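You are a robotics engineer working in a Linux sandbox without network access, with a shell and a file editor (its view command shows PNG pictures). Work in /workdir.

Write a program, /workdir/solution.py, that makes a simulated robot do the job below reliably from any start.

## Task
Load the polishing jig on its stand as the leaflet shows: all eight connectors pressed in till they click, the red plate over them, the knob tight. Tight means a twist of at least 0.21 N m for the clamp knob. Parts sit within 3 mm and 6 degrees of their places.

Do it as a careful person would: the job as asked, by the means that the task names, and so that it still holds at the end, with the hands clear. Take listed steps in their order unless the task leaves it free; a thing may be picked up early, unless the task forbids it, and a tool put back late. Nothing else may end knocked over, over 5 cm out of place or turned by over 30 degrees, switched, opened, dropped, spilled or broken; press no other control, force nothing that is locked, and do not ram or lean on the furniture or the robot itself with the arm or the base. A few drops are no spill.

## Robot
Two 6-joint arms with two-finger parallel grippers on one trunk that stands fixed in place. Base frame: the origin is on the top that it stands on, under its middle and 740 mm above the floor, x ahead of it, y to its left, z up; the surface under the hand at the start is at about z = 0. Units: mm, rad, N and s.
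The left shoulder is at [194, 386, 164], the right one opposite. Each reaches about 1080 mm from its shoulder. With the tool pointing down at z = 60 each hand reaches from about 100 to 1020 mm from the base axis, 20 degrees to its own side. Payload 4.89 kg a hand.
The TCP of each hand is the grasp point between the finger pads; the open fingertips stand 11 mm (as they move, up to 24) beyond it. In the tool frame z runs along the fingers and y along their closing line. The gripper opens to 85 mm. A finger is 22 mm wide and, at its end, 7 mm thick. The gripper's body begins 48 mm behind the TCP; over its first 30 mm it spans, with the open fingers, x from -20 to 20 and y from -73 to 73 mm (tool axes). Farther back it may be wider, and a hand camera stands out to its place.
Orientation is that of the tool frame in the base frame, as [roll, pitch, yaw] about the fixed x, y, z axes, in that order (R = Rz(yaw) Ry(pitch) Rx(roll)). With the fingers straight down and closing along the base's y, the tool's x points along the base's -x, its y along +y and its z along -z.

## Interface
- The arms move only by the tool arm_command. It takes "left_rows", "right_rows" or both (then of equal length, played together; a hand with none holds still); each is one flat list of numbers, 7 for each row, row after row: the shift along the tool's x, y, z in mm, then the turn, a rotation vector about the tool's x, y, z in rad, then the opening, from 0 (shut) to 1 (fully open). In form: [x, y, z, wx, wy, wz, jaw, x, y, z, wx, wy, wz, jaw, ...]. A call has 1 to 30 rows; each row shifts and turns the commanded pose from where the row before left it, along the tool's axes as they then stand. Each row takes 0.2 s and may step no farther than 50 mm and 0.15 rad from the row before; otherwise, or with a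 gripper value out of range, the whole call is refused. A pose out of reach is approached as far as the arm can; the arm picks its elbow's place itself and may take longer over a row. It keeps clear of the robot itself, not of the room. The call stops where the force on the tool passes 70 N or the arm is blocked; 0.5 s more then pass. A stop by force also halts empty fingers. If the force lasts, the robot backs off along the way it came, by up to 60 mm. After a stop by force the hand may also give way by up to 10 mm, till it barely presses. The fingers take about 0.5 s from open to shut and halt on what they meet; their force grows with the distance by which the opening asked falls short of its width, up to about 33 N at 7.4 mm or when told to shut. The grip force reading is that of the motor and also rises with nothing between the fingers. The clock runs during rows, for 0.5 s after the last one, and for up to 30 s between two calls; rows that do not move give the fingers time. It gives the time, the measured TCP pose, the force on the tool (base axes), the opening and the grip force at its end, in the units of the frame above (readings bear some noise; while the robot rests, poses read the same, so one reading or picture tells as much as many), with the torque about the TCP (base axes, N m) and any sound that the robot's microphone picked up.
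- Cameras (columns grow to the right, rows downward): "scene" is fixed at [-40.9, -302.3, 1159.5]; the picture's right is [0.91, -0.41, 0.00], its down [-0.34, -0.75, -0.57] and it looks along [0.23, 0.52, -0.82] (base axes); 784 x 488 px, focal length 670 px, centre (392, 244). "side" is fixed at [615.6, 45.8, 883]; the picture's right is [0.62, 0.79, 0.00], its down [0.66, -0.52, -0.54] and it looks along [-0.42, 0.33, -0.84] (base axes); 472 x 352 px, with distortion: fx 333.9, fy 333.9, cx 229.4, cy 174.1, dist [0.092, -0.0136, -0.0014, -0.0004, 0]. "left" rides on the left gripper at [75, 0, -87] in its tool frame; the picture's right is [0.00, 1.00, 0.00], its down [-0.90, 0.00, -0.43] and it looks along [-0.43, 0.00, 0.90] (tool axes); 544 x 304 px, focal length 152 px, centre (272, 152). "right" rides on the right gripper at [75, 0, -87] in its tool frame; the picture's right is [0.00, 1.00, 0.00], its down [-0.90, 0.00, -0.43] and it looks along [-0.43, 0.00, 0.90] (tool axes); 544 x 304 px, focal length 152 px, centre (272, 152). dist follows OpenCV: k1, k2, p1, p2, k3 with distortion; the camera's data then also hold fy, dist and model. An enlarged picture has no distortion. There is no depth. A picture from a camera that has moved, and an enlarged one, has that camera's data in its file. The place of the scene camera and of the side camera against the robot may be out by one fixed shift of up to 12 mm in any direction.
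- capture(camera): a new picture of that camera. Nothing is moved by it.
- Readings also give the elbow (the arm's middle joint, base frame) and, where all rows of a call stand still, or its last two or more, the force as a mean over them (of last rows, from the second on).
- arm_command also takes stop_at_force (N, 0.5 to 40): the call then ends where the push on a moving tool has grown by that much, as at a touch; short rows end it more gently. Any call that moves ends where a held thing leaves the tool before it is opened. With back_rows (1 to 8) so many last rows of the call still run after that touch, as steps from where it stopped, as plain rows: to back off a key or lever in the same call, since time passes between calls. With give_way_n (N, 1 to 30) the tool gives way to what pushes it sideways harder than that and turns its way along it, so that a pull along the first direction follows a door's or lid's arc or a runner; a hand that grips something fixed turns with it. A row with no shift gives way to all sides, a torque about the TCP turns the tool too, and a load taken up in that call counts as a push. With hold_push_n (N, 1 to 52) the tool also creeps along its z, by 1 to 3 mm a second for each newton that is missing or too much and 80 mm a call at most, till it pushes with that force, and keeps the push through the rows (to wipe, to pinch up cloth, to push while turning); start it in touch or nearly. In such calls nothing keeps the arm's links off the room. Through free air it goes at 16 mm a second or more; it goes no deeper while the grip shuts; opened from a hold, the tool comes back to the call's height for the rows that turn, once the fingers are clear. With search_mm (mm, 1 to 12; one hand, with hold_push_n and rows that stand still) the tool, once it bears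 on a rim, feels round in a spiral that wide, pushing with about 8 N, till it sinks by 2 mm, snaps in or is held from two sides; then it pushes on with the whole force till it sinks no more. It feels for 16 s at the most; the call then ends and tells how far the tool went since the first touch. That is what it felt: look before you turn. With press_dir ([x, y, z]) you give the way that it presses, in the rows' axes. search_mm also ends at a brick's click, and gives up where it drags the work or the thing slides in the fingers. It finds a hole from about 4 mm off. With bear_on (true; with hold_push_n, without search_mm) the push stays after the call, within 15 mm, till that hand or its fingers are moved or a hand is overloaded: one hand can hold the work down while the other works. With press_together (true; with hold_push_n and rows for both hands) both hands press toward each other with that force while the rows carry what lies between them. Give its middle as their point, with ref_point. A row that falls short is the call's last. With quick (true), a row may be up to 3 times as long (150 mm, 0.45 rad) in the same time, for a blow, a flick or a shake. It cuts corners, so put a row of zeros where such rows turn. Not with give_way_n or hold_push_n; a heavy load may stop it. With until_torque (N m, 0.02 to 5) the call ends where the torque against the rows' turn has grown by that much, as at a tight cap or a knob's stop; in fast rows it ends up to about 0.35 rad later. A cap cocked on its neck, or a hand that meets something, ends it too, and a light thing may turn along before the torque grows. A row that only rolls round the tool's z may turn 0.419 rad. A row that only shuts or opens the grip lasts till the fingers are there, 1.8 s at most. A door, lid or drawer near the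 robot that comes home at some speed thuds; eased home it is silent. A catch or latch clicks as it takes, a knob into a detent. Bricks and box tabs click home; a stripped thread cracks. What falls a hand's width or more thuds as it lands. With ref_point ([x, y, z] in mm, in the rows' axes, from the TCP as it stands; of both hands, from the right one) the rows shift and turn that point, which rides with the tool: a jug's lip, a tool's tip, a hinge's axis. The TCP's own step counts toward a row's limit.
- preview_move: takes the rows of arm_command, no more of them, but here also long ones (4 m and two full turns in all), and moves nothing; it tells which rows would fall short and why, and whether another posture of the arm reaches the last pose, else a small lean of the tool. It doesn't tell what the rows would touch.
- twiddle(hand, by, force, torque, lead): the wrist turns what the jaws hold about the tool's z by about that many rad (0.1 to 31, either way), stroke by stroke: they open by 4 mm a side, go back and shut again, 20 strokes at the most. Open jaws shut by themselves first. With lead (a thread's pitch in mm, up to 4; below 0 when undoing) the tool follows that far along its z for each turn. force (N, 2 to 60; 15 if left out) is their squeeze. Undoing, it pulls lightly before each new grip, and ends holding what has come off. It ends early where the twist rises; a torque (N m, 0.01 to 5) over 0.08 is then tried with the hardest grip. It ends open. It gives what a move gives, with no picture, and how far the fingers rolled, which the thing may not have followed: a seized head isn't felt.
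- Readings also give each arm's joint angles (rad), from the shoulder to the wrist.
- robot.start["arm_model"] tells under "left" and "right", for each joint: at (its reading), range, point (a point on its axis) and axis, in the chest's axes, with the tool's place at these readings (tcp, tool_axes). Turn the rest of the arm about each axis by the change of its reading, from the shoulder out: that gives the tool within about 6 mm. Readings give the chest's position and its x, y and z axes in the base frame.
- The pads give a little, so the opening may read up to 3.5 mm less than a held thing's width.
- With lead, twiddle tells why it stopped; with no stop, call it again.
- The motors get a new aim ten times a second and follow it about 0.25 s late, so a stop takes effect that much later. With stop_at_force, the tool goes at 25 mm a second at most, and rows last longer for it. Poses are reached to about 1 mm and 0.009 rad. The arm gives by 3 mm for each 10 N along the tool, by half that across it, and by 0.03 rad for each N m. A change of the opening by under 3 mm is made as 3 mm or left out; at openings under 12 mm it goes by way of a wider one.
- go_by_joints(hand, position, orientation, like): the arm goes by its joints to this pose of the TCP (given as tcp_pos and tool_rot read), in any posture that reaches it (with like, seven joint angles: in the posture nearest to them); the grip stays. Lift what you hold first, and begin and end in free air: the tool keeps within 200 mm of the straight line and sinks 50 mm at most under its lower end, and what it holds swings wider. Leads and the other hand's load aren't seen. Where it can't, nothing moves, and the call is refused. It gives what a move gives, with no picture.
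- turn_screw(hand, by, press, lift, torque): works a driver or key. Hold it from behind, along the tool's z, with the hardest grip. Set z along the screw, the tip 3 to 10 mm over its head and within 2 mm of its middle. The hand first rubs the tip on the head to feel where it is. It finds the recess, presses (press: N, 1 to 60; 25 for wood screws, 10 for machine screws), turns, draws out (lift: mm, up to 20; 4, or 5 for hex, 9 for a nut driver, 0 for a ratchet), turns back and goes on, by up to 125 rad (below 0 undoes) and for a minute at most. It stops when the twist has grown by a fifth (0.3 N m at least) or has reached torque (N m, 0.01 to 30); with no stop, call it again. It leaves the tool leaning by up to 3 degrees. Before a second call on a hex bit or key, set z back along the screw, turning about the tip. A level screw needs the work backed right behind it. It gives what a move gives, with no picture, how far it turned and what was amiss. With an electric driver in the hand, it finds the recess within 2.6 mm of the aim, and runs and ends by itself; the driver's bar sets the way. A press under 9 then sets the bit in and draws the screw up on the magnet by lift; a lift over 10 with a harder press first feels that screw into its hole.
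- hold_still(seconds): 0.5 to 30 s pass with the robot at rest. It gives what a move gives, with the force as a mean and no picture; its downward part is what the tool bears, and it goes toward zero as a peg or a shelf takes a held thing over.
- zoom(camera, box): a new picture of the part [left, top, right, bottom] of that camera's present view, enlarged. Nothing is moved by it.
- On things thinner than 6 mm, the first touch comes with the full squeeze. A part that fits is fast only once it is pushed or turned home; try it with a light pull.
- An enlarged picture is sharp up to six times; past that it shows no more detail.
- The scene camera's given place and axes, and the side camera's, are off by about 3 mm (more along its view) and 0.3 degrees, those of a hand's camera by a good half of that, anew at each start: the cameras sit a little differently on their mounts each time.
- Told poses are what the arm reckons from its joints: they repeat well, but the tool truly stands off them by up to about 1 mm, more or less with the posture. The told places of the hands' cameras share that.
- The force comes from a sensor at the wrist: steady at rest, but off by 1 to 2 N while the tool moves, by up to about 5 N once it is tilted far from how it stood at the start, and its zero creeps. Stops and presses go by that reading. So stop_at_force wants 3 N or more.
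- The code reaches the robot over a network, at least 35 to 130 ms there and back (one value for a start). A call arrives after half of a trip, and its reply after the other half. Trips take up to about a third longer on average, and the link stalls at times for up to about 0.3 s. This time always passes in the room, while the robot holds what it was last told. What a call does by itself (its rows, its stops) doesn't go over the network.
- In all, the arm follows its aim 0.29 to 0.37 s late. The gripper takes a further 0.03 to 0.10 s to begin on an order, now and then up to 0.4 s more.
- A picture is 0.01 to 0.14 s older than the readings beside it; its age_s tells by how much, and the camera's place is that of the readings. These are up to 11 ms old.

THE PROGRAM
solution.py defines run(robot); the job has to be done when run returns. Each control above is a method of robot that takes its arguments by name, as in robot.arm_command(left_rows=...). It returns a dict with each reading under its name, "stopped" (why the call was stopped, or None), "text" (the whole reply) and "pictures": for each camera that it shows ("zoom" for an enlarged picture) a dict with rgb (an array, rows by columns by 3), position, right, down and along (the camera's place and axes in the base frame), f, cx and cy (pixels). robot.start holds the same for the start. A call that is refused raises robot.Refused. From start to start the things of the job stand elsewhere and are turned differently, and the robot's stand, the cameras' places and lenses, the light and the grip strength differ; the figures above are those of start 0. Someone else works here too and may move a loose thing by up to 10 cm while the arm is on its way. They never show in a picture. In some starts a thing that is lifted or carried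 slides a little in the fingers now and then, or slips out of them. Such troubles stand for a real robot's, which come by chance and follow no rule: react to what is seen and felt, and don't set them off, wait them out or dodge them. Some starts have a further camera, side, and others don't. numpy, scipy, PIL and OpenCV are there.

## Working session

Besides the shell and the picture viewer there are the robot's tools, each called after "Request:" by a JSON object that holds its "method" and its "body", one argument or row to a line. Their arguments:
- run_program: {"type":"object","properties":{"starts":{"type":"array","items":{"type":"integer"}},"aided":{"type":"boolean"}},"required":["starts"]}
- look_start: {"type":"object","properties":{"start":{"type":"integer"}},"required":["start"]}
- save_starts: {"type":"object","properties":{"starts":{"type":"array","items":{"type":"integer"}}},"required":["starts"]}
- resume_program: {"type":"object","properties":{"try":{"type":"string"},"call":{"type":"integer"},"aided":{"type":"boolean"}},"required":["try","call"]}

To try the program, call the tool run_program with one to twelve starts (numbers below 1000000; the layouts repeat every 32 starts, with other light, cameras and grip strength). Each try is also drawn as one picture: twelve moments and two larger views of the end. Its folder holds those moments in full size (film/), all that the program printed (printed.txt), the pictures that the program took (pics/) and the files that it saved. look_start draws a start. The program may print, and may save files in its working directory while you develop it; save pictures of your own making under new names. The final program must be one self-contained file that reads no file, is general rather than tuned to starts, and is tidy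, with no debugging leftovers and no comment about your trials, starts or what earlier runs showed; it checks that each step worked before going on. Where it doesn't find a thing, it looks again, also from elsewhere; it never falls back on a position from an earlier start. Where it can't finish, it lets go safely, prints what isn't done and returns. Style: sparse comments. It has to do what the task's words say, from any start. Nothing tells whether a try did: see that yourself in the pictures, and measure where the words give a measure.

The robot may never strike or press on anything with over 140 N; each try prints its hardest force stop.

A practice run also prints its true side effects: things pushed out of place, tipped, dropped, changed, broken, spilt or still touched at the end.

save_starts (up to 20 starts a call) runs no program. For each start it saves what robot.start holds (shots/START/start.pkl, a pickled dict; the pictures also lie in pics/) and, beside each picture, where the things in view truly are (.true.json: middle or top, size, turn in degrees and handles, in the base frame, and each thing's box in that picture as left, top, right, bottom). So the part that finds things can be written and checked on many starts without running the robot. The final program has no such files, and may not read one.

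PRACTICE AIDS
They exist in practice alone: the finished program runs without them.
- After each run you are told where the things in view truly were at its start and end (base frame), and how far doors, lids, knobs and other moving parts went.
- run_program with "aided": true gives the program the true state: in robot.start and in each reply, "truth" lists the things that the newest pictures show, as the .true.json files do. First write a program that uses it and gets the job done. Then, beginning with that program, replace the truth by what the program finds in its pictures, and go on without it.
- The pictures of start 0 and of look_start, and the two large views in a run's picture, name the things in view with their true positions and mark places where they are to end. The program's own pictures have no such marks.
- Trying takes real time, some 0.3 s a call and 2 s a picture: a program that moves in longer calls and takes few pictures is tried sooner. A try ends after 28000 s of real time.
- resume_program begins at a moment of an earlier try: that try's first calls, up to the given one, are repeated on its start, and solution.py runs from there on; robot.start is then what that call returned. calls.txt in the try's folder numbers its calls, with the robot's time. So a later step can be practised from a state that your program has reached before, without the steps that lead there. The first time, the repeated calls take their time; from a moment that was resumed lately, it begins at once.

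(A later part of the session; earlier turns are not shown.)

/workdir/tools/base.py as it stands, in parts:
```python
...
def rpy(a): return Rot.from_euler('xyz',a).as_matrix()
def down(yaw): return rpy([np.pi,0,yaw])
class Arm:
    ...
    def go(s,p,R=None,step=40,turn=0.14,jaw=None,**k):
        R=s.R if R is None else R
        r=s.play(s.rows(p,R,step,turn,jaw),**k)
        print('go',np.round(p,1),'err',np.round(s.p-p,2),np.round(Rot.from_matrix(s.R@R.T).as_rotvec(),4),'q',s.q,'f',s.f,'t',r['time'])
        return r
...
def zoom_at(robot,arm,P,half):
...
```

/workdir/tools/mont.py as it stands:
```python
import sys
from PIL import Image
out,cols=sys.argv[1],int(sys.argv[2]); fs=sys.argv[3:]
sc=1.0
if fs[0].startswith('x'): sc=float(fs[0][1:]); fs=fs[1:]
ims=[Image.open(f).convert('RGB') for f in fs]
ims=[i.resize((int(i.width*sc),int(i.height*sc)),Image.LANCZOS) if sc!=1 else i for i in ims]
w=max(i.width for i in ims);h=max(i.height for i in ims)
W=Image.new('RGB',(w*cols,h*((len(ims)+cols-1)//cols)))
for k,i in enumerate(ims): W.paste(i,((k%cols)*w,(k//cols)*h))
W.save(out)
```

View /workdir/out/m.png

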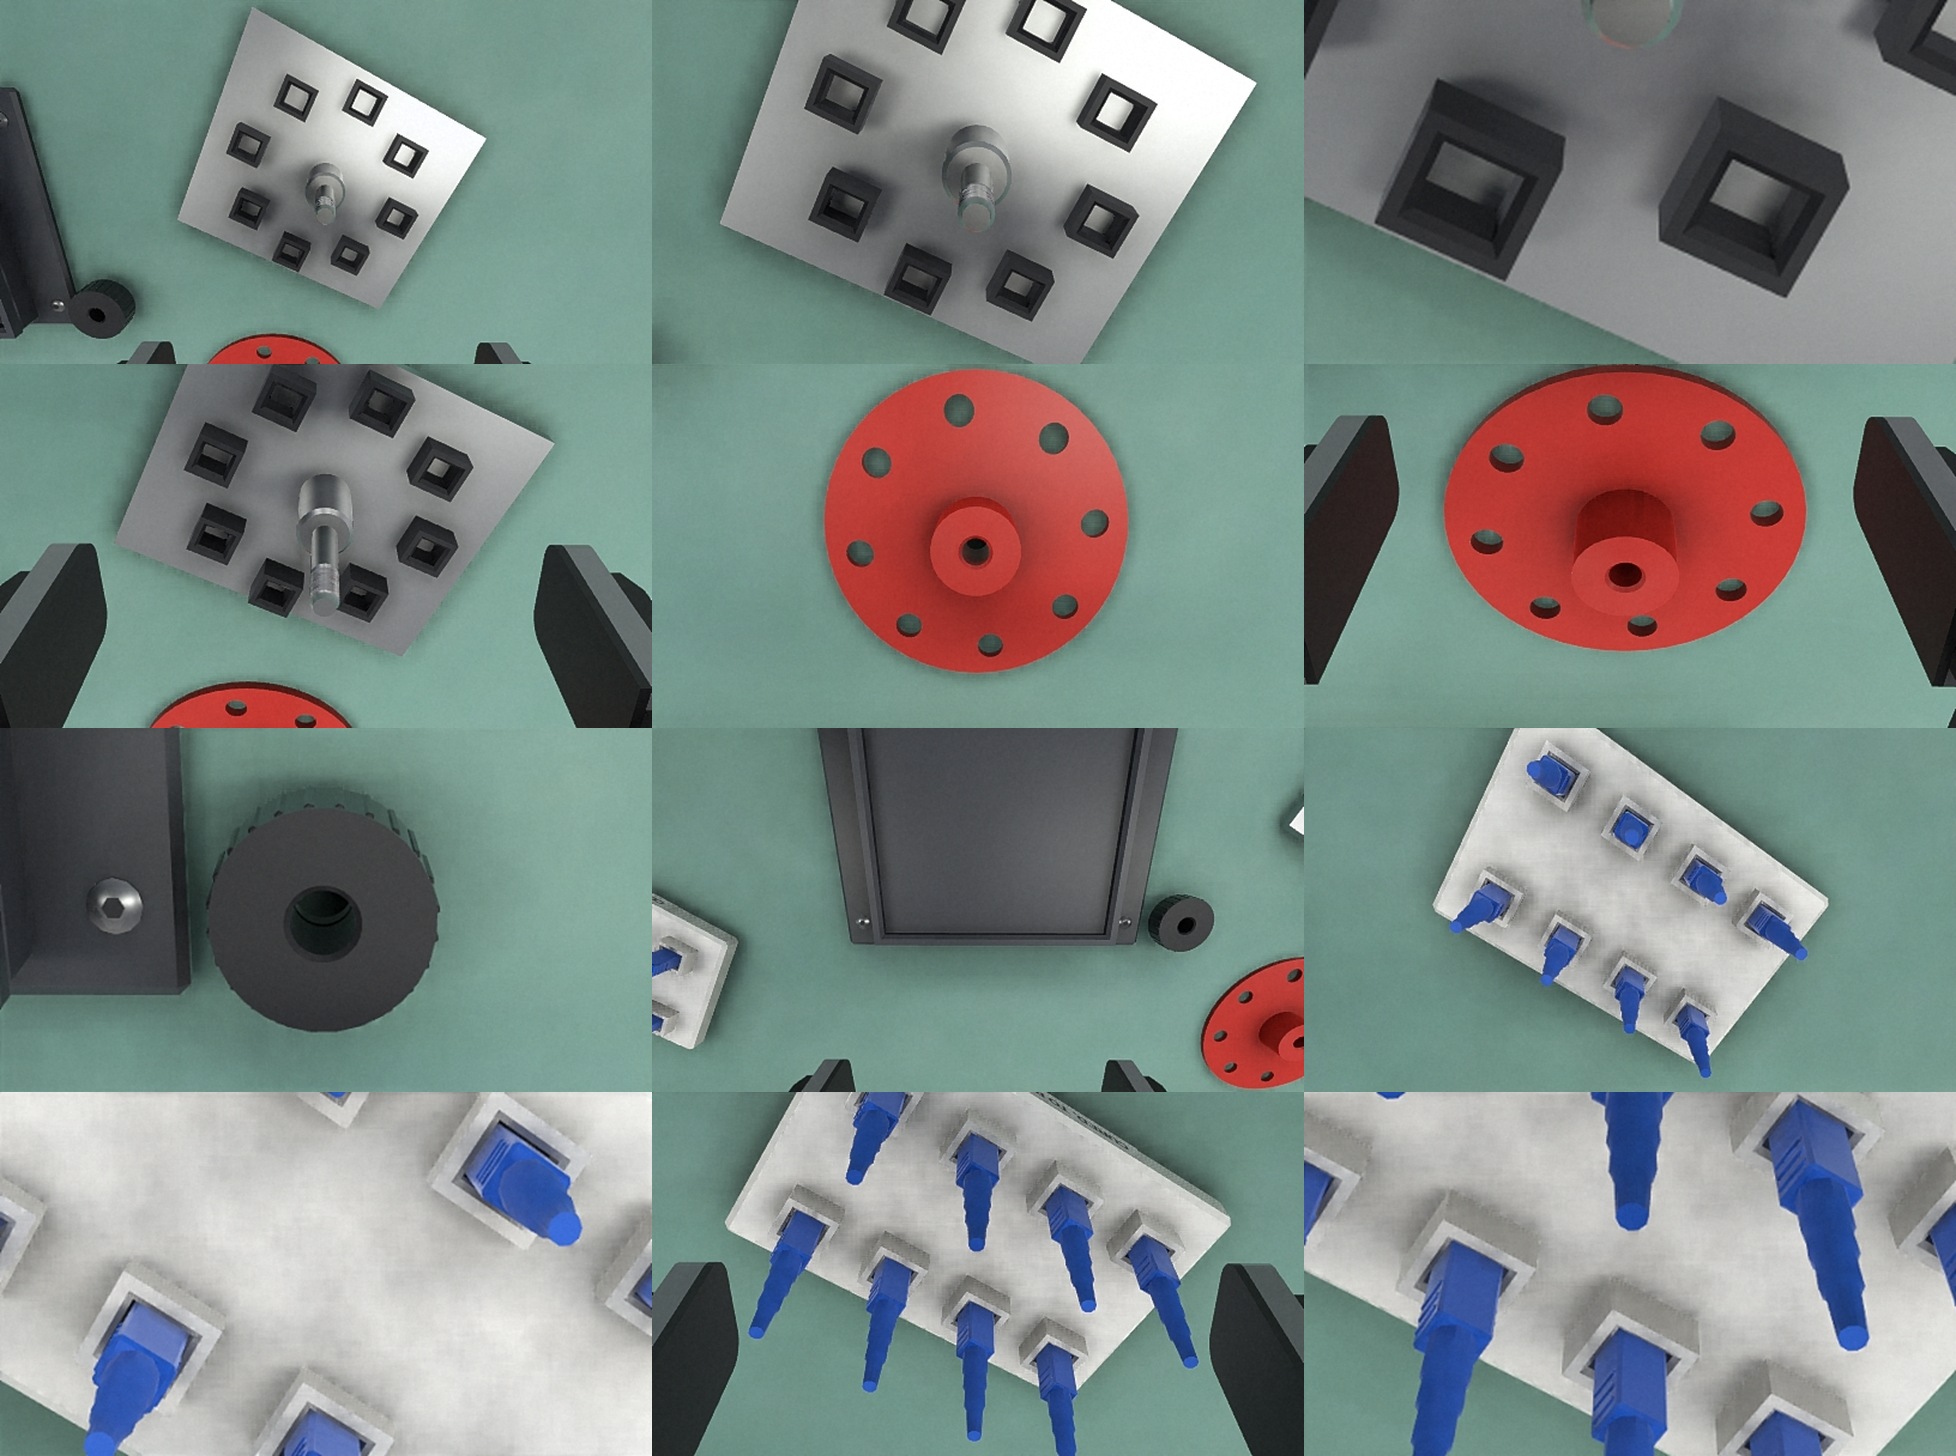

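```bash
cd /workdir; cat > /tmp/a.py <<'E'
import pickle,numpy as np,sys
sys.path.insert(0,'tools')
from base import *
from PIL import Image
ims=[]
for s in range(32):
    d=pickle.load(open(f'shots/{s}/start.pkl','rb'))
    o=[]
    for h in('left','right'):
        c=d['pictures'][h]; R=rpy(d[h+'_tool_rot'])
        o.append((np.round(R.T@(c['position']-d[h+'_tcp_pos']),1),np.round(R.T@c['along'],3),c['f'],c['rgb'].shape, 'dist' in c))
    if s<10: print(s,*o[0],*o[1], d['pictures']['scene']['rgb'].shape,'dist' in d['pictures']['scene'], d['left_opening'])
    ims.append(d['pictures']['left']['rgb'])
W=np.vstack([np.hstack(ims[i*4:i*4+4]) for i in range(4)])
Image.fromarray(W).resize((1900,int(1900*W.shape[0]/W.shape[1]))).save('out/m.png')
E
python3 /tmp/a.py
```

```text
0 [ 74.7   1.  -87.4] [-0.43  -0.     0.903] 151.7 (304, 544, 3) False [ 75.1  -0.5 -87.4] [-0.431  0.     0.903] 151.7 (304, 544, 3) False (488, 784, 3) False 85.3
1 [ 74.9   1.3 -87.6] [-0.43   0.     0.903] 151.7 (304, 544, 3) False [ 75.1  -0.8 -87. ] [-0.43   0.001  0.903] 151.7 (304, 544, 3) False (488, 784, 3) False 85.1
2 [ 74.5   0.1 -87.3] [-0.43  -0.     0.903] 151.7 (304, 544, 3) False [ 75.4  -0.1 -87.1] [-0.429 -0.     0.903] 151.7 (304, 544, 3) False (488, 784, 3) False 85.2
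3 [ 74.9  -1.2 -87.5] [-0.43  -0.002  0.903] 151.7 (304, 544, 3) False [ 75.5   0.5 -87.2] [-0.432 -0.001  0.902] 151.7 (304, 544, 3) False (488, 784, 3) False 85.3
4 [ 74.5  -0.9 -87.6] [-0.431  0.001  0.902] 151.7 (304, 544, 3) False [ 75.5   0.1 -87. ] [-0.431  0.001  0.902] 151.7 (304, 544, 3) False (488, 784, 3) False 85.1
5 [ 75.9  -1.2 -87.5] [-0.428  0.001  0.904] 151.7 (304, 544, 3) False [ 74.7   0.3 -87.2] [-0.428  0.001  0.904] 151.7 (304, 544, 3) False (488, 784, 3) False 85.3
6 [ 76.1   0.3 -87.4] [-0.43   0.001  0.903] 151.7 (304, 544, 3) False [ 74.6  -0.5 -87.2] [-0.429  0.002  0.903] 151.7 (304, 544, 3) False (488, 784, 3) False 85.2
7 [ 75.4  -1.1 -87.5] [-0.432  0.     0.902] 151.7 (304, 544, 3) False [ 75.4   0.5 -87.1] [-0.431 -0.     0.902] 151.7 (304, 544, 3) False (488, 784, 3) False 85.2
8 [ 76.    1.  -87.4] [-0.431  0.001  0.902] 151.7 (304, 544, 3) False [ 74.7  -0.3 -87.1] [-0.432  0.     0.902] 151.7 (304, 544, 3) False (488, 784, 3) False 85.1
9 [ 75.3   0.9 -87.6] [-0.429 -0.002  0.904] 151.7 (304, 544, 3) False [ 75.   -0.3 -87.2] [-0.428 -0.002  0.904] 151.7 (304, 544, 3) False (488, 784, 3) False 85.2
```

View /workdir/out/m.png

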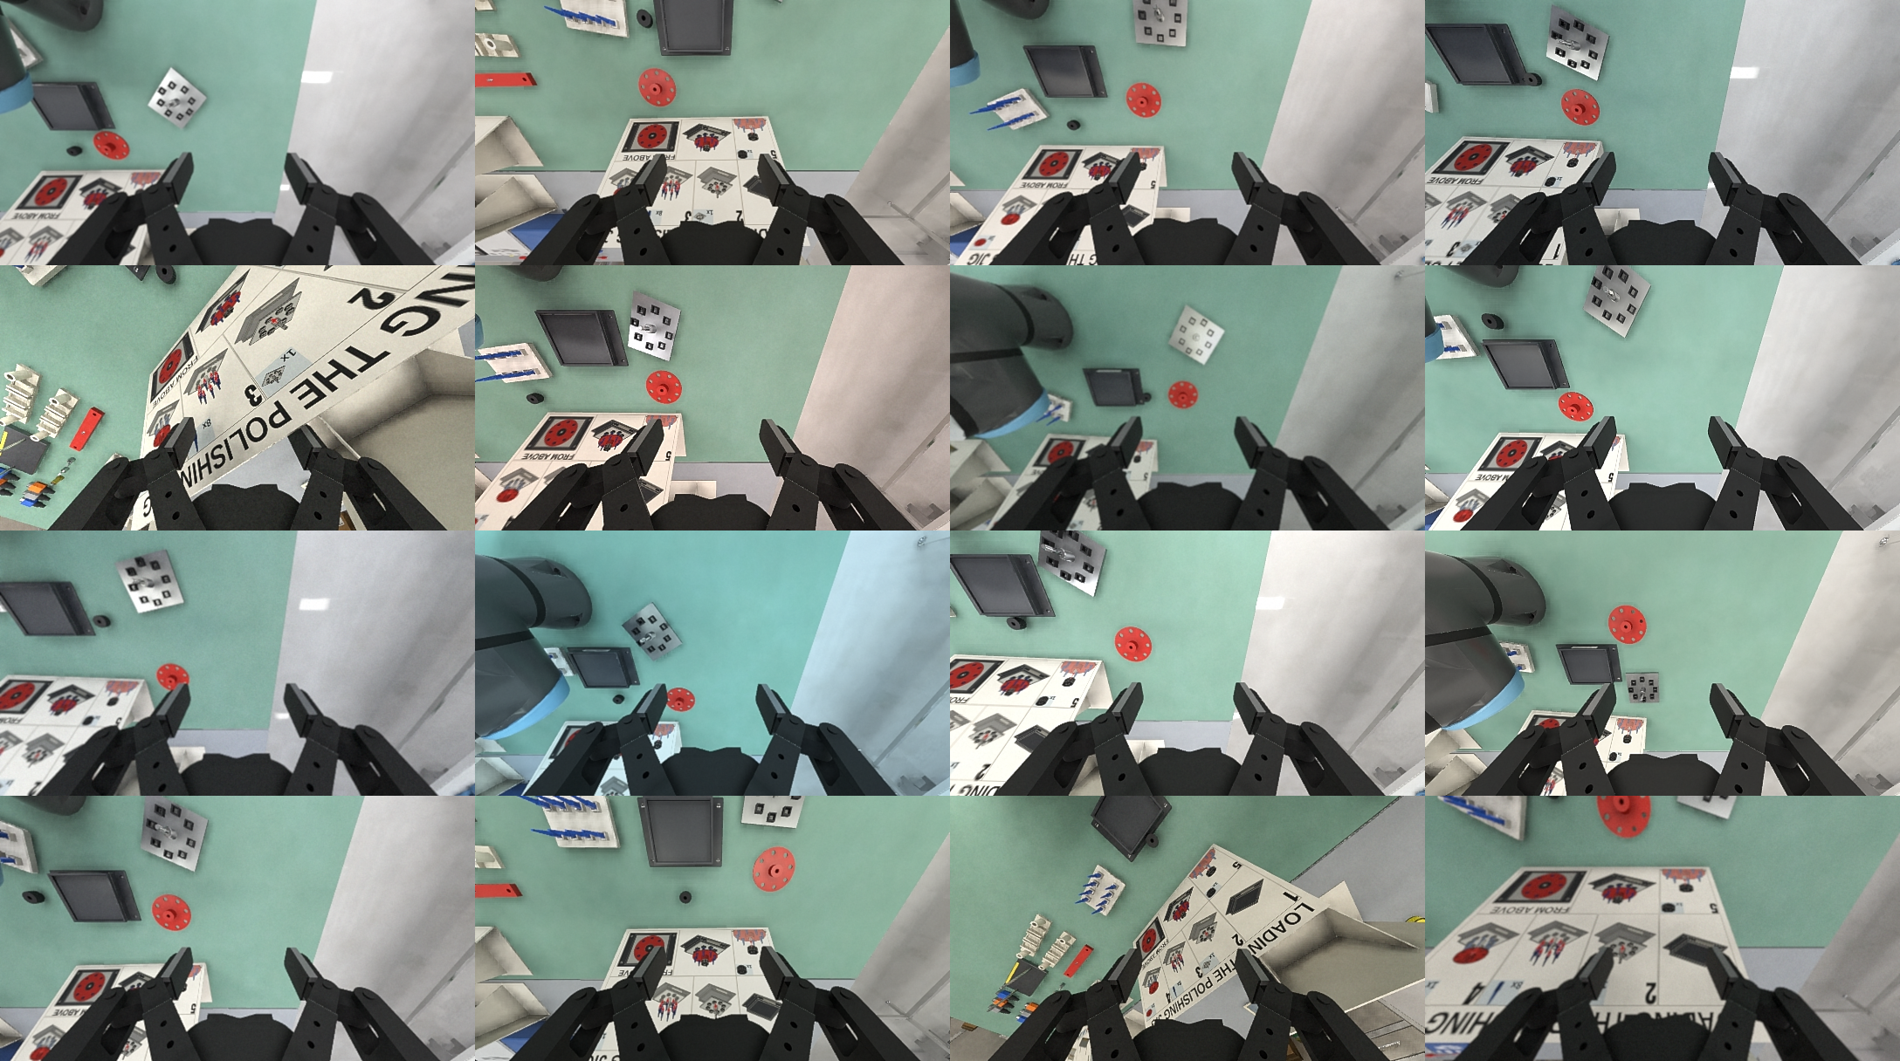

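```bash
cd /workdir; sed -i "s/^        print('go'.*/        log('go',np.round(p,1),'err',np.round(s.p-p,2),np.round(Rot.from_matrix(s.R@R.T).as_rotvec(),4),'q',s.q.tolist(),'f',s.f,'t',r['time'])/; s/^    print('zoom'.*/    SHOTS.append(dict(z,p=arm.p.copy(),R=arm.R.copy(),w=arm.w,target=np.array(P)))/" tools/base.py
cat >> tools/base.py <<'E'
SHOTS=[]
def log(*a):
    with open('log.txt','a') as f: print(*a,file=f)
def dump():
    import pickle; pickle.dump(SHOTS,open('shots.pkl','wb'))
def view(A,P,yaw,dist,tilt,half,lean=0):
    # camera at dist from P, line of sight tilt from vertical
    R=down(yaw)@Rot.from_rotvec([0,-lean,0]).as_matrix()
    C=np.array(P,float)+dist*np.array([np.cos(yaw)*np.sin(tilt),np.sin(yaw)*np.sin(tilt),np.cos(tilt)])
    p=C-R@[75,0,-87]
    if A.p[2]<120: A.go([*A.p[:2],125])
    A.go([p[0],p[1],max(p[2],125)],R); A.go(p,R)
    for h in np.atleast_1d(half): zoom_at(A.robot,A,P,h)
E
cat > exp1.py <<'E'
def run(robot):
    A=Arm(robot,'left'); pi=np.pi
    jig=np.array([228,702,15.]); pl=np.array([374,670,5.]); kn=np.array([299,577,10.]); st=np.array([255,470,20.]); ho=np.array([313,234,35.])
    for y,d,t in((pi,200,0),(pi/2,200,0.1),(0.9*pi/4,200,0.1),(pi*1.5,200,0.1),(pi*1.5,300,0.1)): view(A,jig,y,d,t,[75,40])
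    view(A,jig+[0,0,15],pi*1.35,260,1.05,[45,25],0.7)
    for y,d,t in((pi,200,0),(pi/2,200,0.1),(pi*1.5,200,0.1)): view(A,pl,y,d,t,58)
    view(A,pl,pi*0.5,260,1.05,[35],0.7)
    for y,d,t in((pi,190,0.1),(pi/2,190,0.1),(pi*1.5,190,0.4)): view(A,kn,y,d,t,25)
    for y,d,t in((pi*1.5,240,0.2),(pi/2,240,0.2),(pi*0.4,240,0.6)): view(A,st,y,d,t,[95,50])
    for y,d,t in((pi/2,190,0.1),(pi,190,0.1),(pi*1.5,190,0.1),(pi*1.5,190,0.5)): view(A,ho,y,d,t,[70,35])
    view(A,ho,pi*1.82,260,1.05,[45,25],0.7)
    A.go([350,300,200],down(pi))
    for j in (1,0.5,0.2,0.1,0):
        A.go(A.p,jaw=j); robot.hold_still(seconds=0.5); 
        zoom_at(robot,A,A.p+A.R@[0,0,5],25+15*j)
    dump()
E
cat tools/base.py exp1.py > solution.py
```

```text
(no output)
```

Request:
{"method": "run_program", "body": {
  "starts": [3]
}}

```text
start 3: the program ran to its end; ended at 90 s after 98 calls; force stops 0; side effects: none; picture: runs/005_start3/film.png
truly, at the start (base frame, mm): eight-port jig middle [228.0, 702.0, 34.0], turned 64.0 degrees; hold-down plate middle [374.0, 670.0, 11.0], turned -83.0 degrees; clamp knob middle [299.0, 577.0, 10.0], turned 7.0 degrees; unpolished connector middle [317.0, 285.0, 44.0], turned -122.0 degrees; unpolished connector middle [301.0, 260.0, 44.0], turned -122.0 degrees; unpolished connector middle [285.0, 234.0, 44.0], turned -122.0 degrees; unpolished connector middle [269.0, 209.0, 44.0], turned -122.0 degrees; unpolished connector middle [357.0, 259.0, 44.0], turned -122.0 degrees; unpolished connector middle [341.0, 234.0, 44.0], turned -122.0 degrees; unpolished connector middle [325.0, 209.0, 44.0], turned -122.0 degrees; unpolished connector middle [309.0, 183.0, 44.0], turned -122.0 degrees; clamp bar middle [370.0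, -75.0, 10.0], turned -89.0 degrees; plug saddle middle [290.0, -75.0, 18.0], turned -92.0 degrees; connector holder middle [313.0, 234.0, 13.0], turned -122.0 degrees; plug saddle middle [205.0, -75.0, 18.0], turned -88.0 degrees; leaflet middle [569.0, -320.0, 133.0], turned -90.0 degrees
truly, at the end (base frame, mm): eight-port jig middle [228.0, 702.0, 34.0], turned 64.0 degrees; hold-down plate middle [374.0, 670.0, 11.0], turned -83.0 degrees; clamp knob middle [299.0, 577.0, 10.0], turned 7.0 degrees; unpolished connector middle [317.0, 285.0, 44.0], turned -122.0 degrees; unpolished connector middle [301.0, 260.0, 44.0], turned -122.0 degrees; unpolished connector middle [285.0, 234.0, 44.0], turned -122.0 degrees; unpolished connector middle [269.0, 209.0, 44.0], turned -122.0 degrees; unpolished connector middle [357.0, 259.0, 44.0], turned -122.0 degrees; unpolished connector middle [341.0, 234.0, 44.0], turned -122.0 degrees; unpolished connector middle [325.0, 209.0, 44.0], turned -122.0 degrees; unpolished connector middle [309.0, 183.0, 44.0], turned -122.0 degrees; connector holder middle [313.0, 234.0, 13.0], turned -122.0 degrees; clamp bar middle [370.0, -75.0, 10.0], turned -89.0 degrees; leaflet middle [566.0, 494.0, 133.0], turned -92.0 degrees; plug saddle middle [290.0, -75.0, 18.0], turned -92.0 degrees; plug saddle middle [205.0, -75.0, 18.0], turned -88.0 degrees
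```

```bash
cd /workdir; ls runs/005_start3; awk '{print}' runs/005_start3/log.txt | cut -c1-170 | awk 'NR%2==0' | head -40; python3 tools/mont.py out/m.png 5 x0.7 runs/005_start3/pics/*zoom.png
```

```text
calls.txt
film
film.png
log.txt
pics
printed.txt
shots.pkl
solution.py
go [303. 702. 128.] err [ 0.6 -0.1  0.1] [ 0.0006 -0.002  -0.0004] q [-1.227, -0.197, 0.0, 2.335, 2.138, 1.569, -1.227] f [ 0.1 -0.3  0. ] t 3.0
go [228. 647. 127.] err [-0.1  -0.27  0.3 ] [-0.      0.0036  0.0032] q [-1.424, -0.506, 0.0, 2.515, 2.007, 1.574, -2.991] f [ 0.3 -0.1 -0.2] t 7.2
go [186.2 666.3 127. ] err [ 40.45 -17.56   0.1 ] [0.0016 0.0033 0.8011] q [-1.431, -0.503, 0.0, 2.513, 2.011, 1.574, -3.065] f [ 0.4 -0.4 -0.1] t 9.1
go [228. 757. 127.] err [   0.8  -108.63    0.3 ] [ 0.0191 -0.0068  3.0688] q [-1.414, -0.496, 0.0, 2.512, 2.018, 1.583, -3.058] f [ 0.2 -0.6  0. ] t 11.0
go [228.  747.  226.5] err [  2.1  -97.75 -99.5 ] [0.0241 0.0065 3.0507] q [-1.407, -0.483, 0.0, 2.505, 2.014, 1.587, -3.067] f [ 0.  -0.4 -0.1] t 13.0
go [177.1 602.1 141.1] err [32.6  27.7  -7.84] [ 0.1507  0.5688 -1.5614] q [-1.962, -0.929, 0.0, 2.637, 1.662, 1.215, -2.571] f [ 0.7  0.1 -0.9] t 16.5
go [449. 670. 118.] err [-0.7  0.3 -0.5] [ 0.0016 -0.002  -0.0016] q [-0.867, 0.054, 0.0, 2.14, 2.197, 1.571, -0.869] f [ 0.  -0.3  0.1] t 19.6
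go [374. 615. 125.] err [ 0.4  -0.47  0.  ] [ 0.004  -0.0036  0.0002] q [-0.925, -0.202, 0.0, 2.349, 2.152, 1.571, -2.496] f [ 0.2  0.  -0.6] t 23.7
go [373.5 615.1 125. ] err [ 0.1 -0.2 -0.4] [ 0.     -0.0022  0.    ] q [-0.93, -0.199, 0.0, 2.346, 2.143, 1.569, -2.499] f [ 0.4 -0.3 -0.6] t 25.6
go [374. 725. 117.] err [0.2  0.27 0.1 ] [-0.002   0.0006 -0.0032] q [-1.082, 0.0, 0.0, 2.196, 2.194, 1.571, 0.485] f [ 0.4 -0.5 -0.1] t 31.8
go [374.  782.1 125. ] err [-1.7  -6.62  0.1 ] [ 0.0048 -0.14   -0.3723] q [-1.196, 0.407, 0.0, 1.637, 1.372, 1.464, 3.058] f [-0.2 -0.5  0.1] t 37.7
go [355. 577. 125.] err [ 1.607e+01  1.993e+02 -1.000e-01] [-0.557  -0.5802 -1.8907] q [-1.203, 0.407, 0.0, 1.641, 1.372, 1.454, 3.06] f [-0.2 -0.3  0. ] t 39.6
go [299. 521. 125.] err [ 66.8  246.43  -0.6 ] [-0.6691 -0.0222 -0.3858] q [-1.21, 0.372, 0.0, 1.688, 1.405, 1.45, 3.061] f [ 0.2  0.  -0.1] t 41.5
go [299. 578. 125.] err [ 0.1   0.39 -0.6 ] [-0.     -0.0036 -0.0072] q [-1.075, -0.487, 0.0, 2.515, 2.032, 1.567, 0.489] f [0.4 0.  0. ] t 47.1
go [298.7 577.4 125. ] err [-0.6  0.7  0.1] [ 0.001 -0.002 -0.   ] q [-1.07, -0.487, 0.0, 2.513, 2.028, 1.576, 0.504] f [ 0.1 -0.1 -0.4] t 49.0
go [255.  497.3 168.2] err [-0.1  -0.72  0.28] [-0.      0.0056  0.0018] q [-1.063, -0.885, 0.0, 2.513, 1.625, 1.574, 0.51] f [0.1 0.4 0. ] t 51.2
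go [255.  442.7 168.2] err [ 4.000e-01  2.332e+01 -2.000e-02] [-0.0054 -0.0034 -1.3298] q [-0.967, -0.935, 0.0, 2.52, 1.581, 1.567, 2.416] f [ 0.4 -0.1  0.2] t 55.9
go [273.7 527.6 131.1] err [ -8.   -14.55   9.42] [ 0.0003 -0.0041 -0.2656] q [-1.066, -0.794, 0.0, 2.569, 1.777, 1.567, 3.067] f [ 0.1 -0.3 -0.1] t 59.1
go [313.  178.  137.1] err [-48.4  331.23   3.25] [-0.0014 -0.0118 -0.5798] q [-1.072, -0.815, 0.0, 2.574, 1.761, 1.559, 3.06] f [ 0.2 -0.4 -0.1] t 61.0
go [369.  234.  137.1] err [-105.73  274.      3.45] [ 0.0164 -0.0197 -2.1375] q [-1.089, -0.833, 0.0, 2.578, 1.747, 1.55, 3.056] f [ 0.7  0.  -0.1] t 63.0
go [313.  290.  137.1] err [-0.5   0.17 -0.05] [ 0.001  -0.0016 -0.0032] q [-0.016, -0.517, 0.0, 2.492, 1.977, 1.573, 1.553] f [0.5 0.2 0.1] t 68.6
go [313.  217.9 114.7] err [ 0.4   0.39 -0.04] [ 0.001  -0.0026 -0.0032] q [0.248, -0.326, 0.0, 2.463, 2.136, 1.573, 1.815] f [ 0.2 -0.1  0. ] t 70.7
go [407.7 173.9 146.1] err [-42.57  18.88  -9.54] [-0.2819 -0.1524 -0.4315] q [0.386, 0.049, 0.0, 2.037, 1.712, 1.73, 2.525] f [-0.2 -0.2  0.4] t 73.7
go [350 300 200] err [-0.1  0.6  0. ] [-0.0006 -0.002   0.0016] q [-0.051, -0.48, 0.0, 2.306, 1.827, 1.571, -0.049] f [ 0.7 -0.7 -0.8] t 78.7
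go [349.9 300.6 200. ] err [0. 0. 0.] [0. 0. 0.] q [-0.051, -0.48, 0.0, 2.306, 1.827, 1.571, -0.051] f [ 0.4 -0.7 -0.6] t 82.5
go [349.9 300.7 200. ] err [0. 0. 0.] [0. 0. 0.] q [-0.051, -0.48, 0.0, 2.306, 1.827, 1.571, -0.051] f [ 0.2 -0.7 -0.9] t 86.9
```

View /workdir/out/m.png

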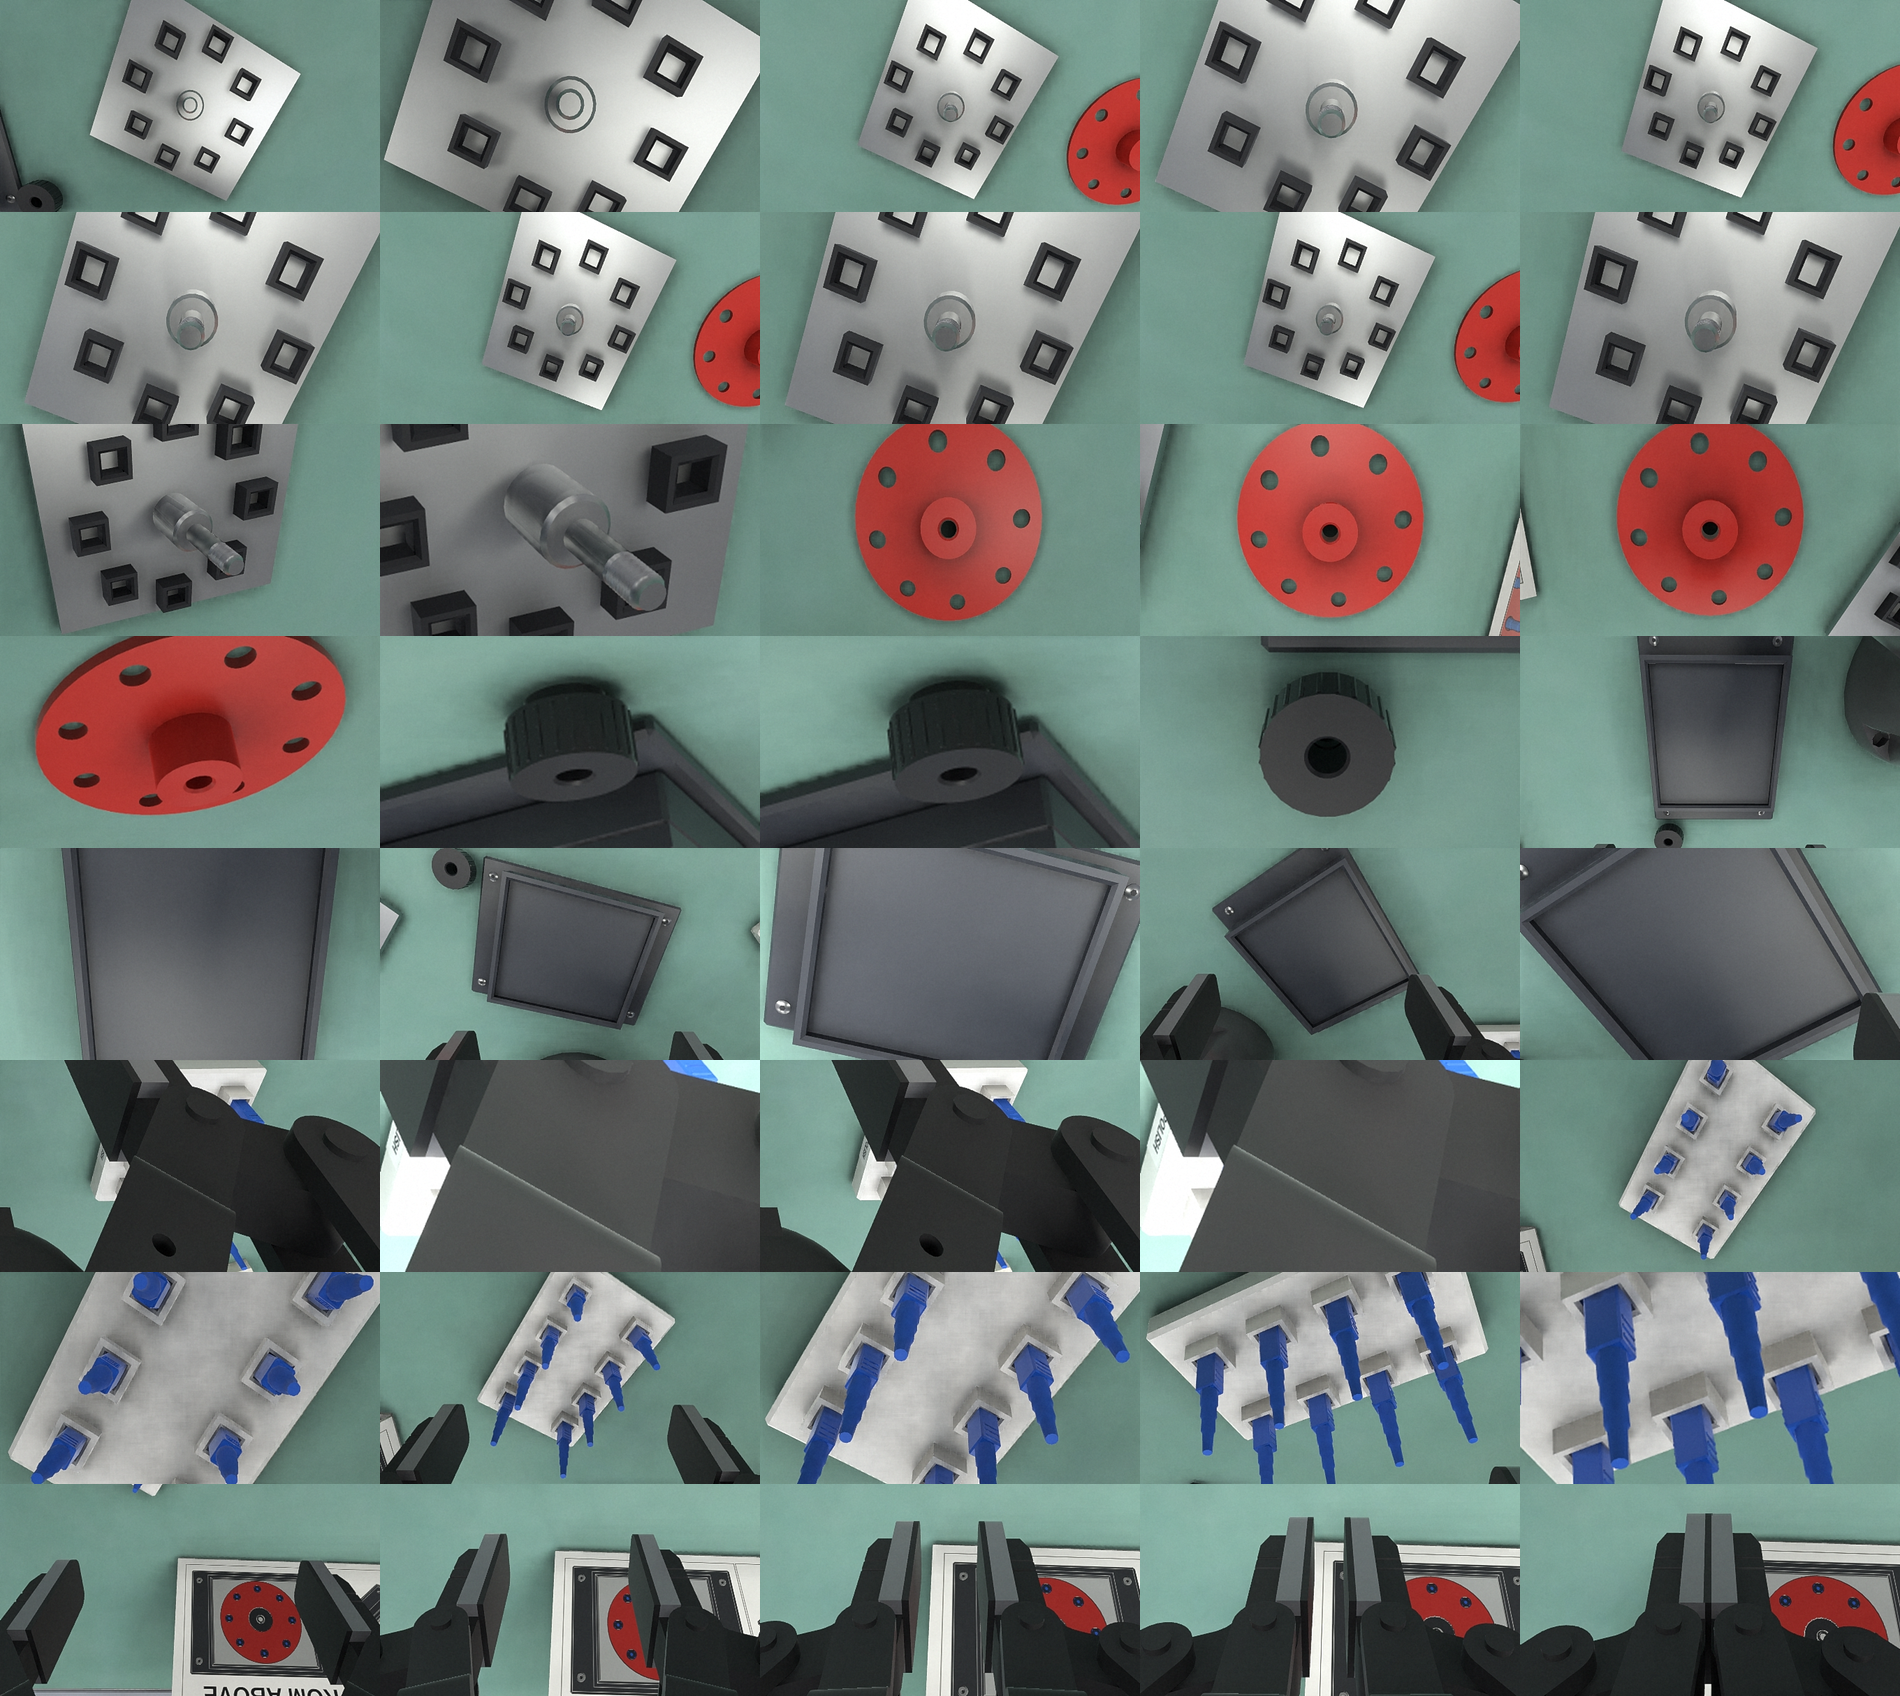

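```bash
cd /workdir; cat > tools/geo.py <<'E'
import numpy as np, cv2, pickle
from PIL import Image, ImageDraw
def project(c,P):
    d=np.asarray(P,float)-c['position']; z=d@c['along']
    return np.stack([c['cx']+c['f']*(d@c['right'])/z,c['cy']+c['f']*(d@c['down'])/z],-1)
def ray(c,u):
    u=np.asarray(u,float)
    return ((u[...,0:1]-c['cx'])*c['right']+(u[...,1:2]-c['cy'])*c['down'])/c['f']+c['along']
def onplane(c,u,z):
    d=ray(c,u); return c['position']+d*((z-c['position'][2])/d[...,2:3])
def rect(c,cen,yaw,z,half,res):
    n=int(2*half/res); a=(np.arange(n)+.5)*res-half
    X,Y=np.meshgrid(a,-a); cs,sn=np.cos(yaw),np.sin(yaw)
    P=np.stack([cen[0]+cs*X-sn*Y,cen[1]+sn*X+cs*Y,np.full_like(X,z)],-1)
    u=(project(c,P)-.5).astype('f4')
    return cv2.remap(c['rgb'],u[...,0],u[...,1],cv2.INTER_CUBIC)
def grid(im,half,res,step=10,gain=1):
    im=Image.fromarray(np.clip(255*(im/255.)**(1/gain),0,255).astype('u1')); d=ImageDraw.Draw(im)
    for t in np.arange(-(half//step)*step,half,step):
        p=(t+half)/res
        for s in np.arange(-(half//step)*step,half,step):
            q=(s+half)/res; d.line([p-2,q,p+2,q],fill=(255,255,0)); d.line([p,q-2,p,q+2],fill=(255,255,0))
        d.text((p,0),f'{t:g}',fill=(255,0,0)); d.text((0,p),f'{-t:g}',fill=(255,0,0))
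    return np.array(im)
def tile(ims,cols,path):
    h=max(i.shape[0] for i in ims); w=max(i.shape[1] for i in ims)
    W=np.zeros((h*((len(ims)+cols-1)//cols),w*cols,3),'u1')
    for k,i in enumerate(ims): W[k//cols*h:k//cols*h+i.shape[0],k%cols*w:k%cols*w+i.shape[1]]=i
    Image.fromarray(W).save(path)
E
cat > /tmp/a.py <<'E'
import sys; sys.path.insert(0,'tools')
from geo import *
S=pickle.load(open('runs/005_start3/shots.pkl','rb'))
for i,c in enumerate(S):
    if i%3==0: print(i,np.round(c['R'].T@(c['position']-c['p']),2),np.round(c['R'].T@c['along'],4),np.round(c['R'].T@c['right'],4),round(c['f']),c['position'],c['w'])
tile([grid(rect(S[i],[228,702],np.radians(64),z,65,.21),65,.21,gain=1.6) for i,z in((0,8),(2,8),(10,8),(0,19),(2,19),(10,19))],3,'out/m.png')
E
python3 /tmp/a.py
```

```text
0 [ 74.82  -1.48 -87.45] [-0.4303 -0.0023  0.9027] [5.0e-04 1.0e+00 2.7e-03] 365 [228.6 700.4 215.4] 85.3
3 [ 73.7    0.52 -87.3 ] [-4.321e-01 -3.000e-04  9.018e-01] [-4.e-04  1.e+00  2.e-04] 718 [228.5 720.4 214.6] 85.3
6 [ 73.86   0.56 -87.22] [-0.4327  0.0011  0.9016] [-1.0e-04  1.0e+00 -1.3e-03] 384 [235.8 721.6 214.8] 85.3
9 [ 73.53   0.44 -87.49] [-0.4318  0.001   0.9019] [ 3.e-04  1.e+00 -1.e-03] 718 [238.6 722.8 214.1] 85.3
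12 [ 75.12  -1.18 -87.75] [-0.4308 -0.0014  0.9025] [-1.0e-04  1.0e+00  1.6e-03] 471 [373.  669.1 205.1] 85.3
15 [ 74.22   0.87 -86.73] [-4.321e-01 -1.000e-04  9.018e-01] [-7.e-04  1.e+00 -3.e-04] 1098 [409.8 882.1 145.7] 85.3
18 [ 76.33  -0.17 -87.56] [-4.284e-01 -8.000e-04  9.036e-01] [-0.e+00  1.e+00  9.e-04] 1163 [299.5 500.9 185.3] 85.3
21 [ 75.28   1.43 -87.44] [-4.297e-01  6.000e-04  9.029e-01] [-2.e-04  1.e+00 -8.e-04] 389 [328.9 483.1 255.5] 85.3
24 [ 74.22   0.95 -87.45] [-0.4315  0.0012  0.902 ] [-5.0e-04  1.0e+00 -1.5e-03] 724 [306.8 574.6 228.1] 85.3
27 [ 73.95   0.48 -87.41] [-0.4307  0.0024  0.9025] [ 0.0014  1.     -0.0019] 641 [301.7 570.8 228.2] 85.3
30 [ 76.51  -0.28 -87.58] [-4.291e-01 -9.000e-04  9.033e-01] [-6.e-04  1.e+00  7.e-04] 772 [312.4 213.6 224.5] 85.3
33 [ 76.31   0.46 -87.64] [-4.300e-01  5.000e-04  9.029e-01] [ 2.e-04  1.e+00 -5.e-04] 764 [424.3 106.3 188.2] 85.3
36 [ 74.72  -1.38 -87.85] [-4.306e-01 -7.000e-04  9.026e-01] [-2.e-04  1.e+00  7.e-04] 536 [275.  299.3 287.7] 42.0
39 [ 74.72  -1.38 -87.85] [-4.306e-01 -8.000e-04  9.026e-01] [-2.e-04  1.e+00  7.e-04] 699 [275.  299.3 287.7] 0.0
```

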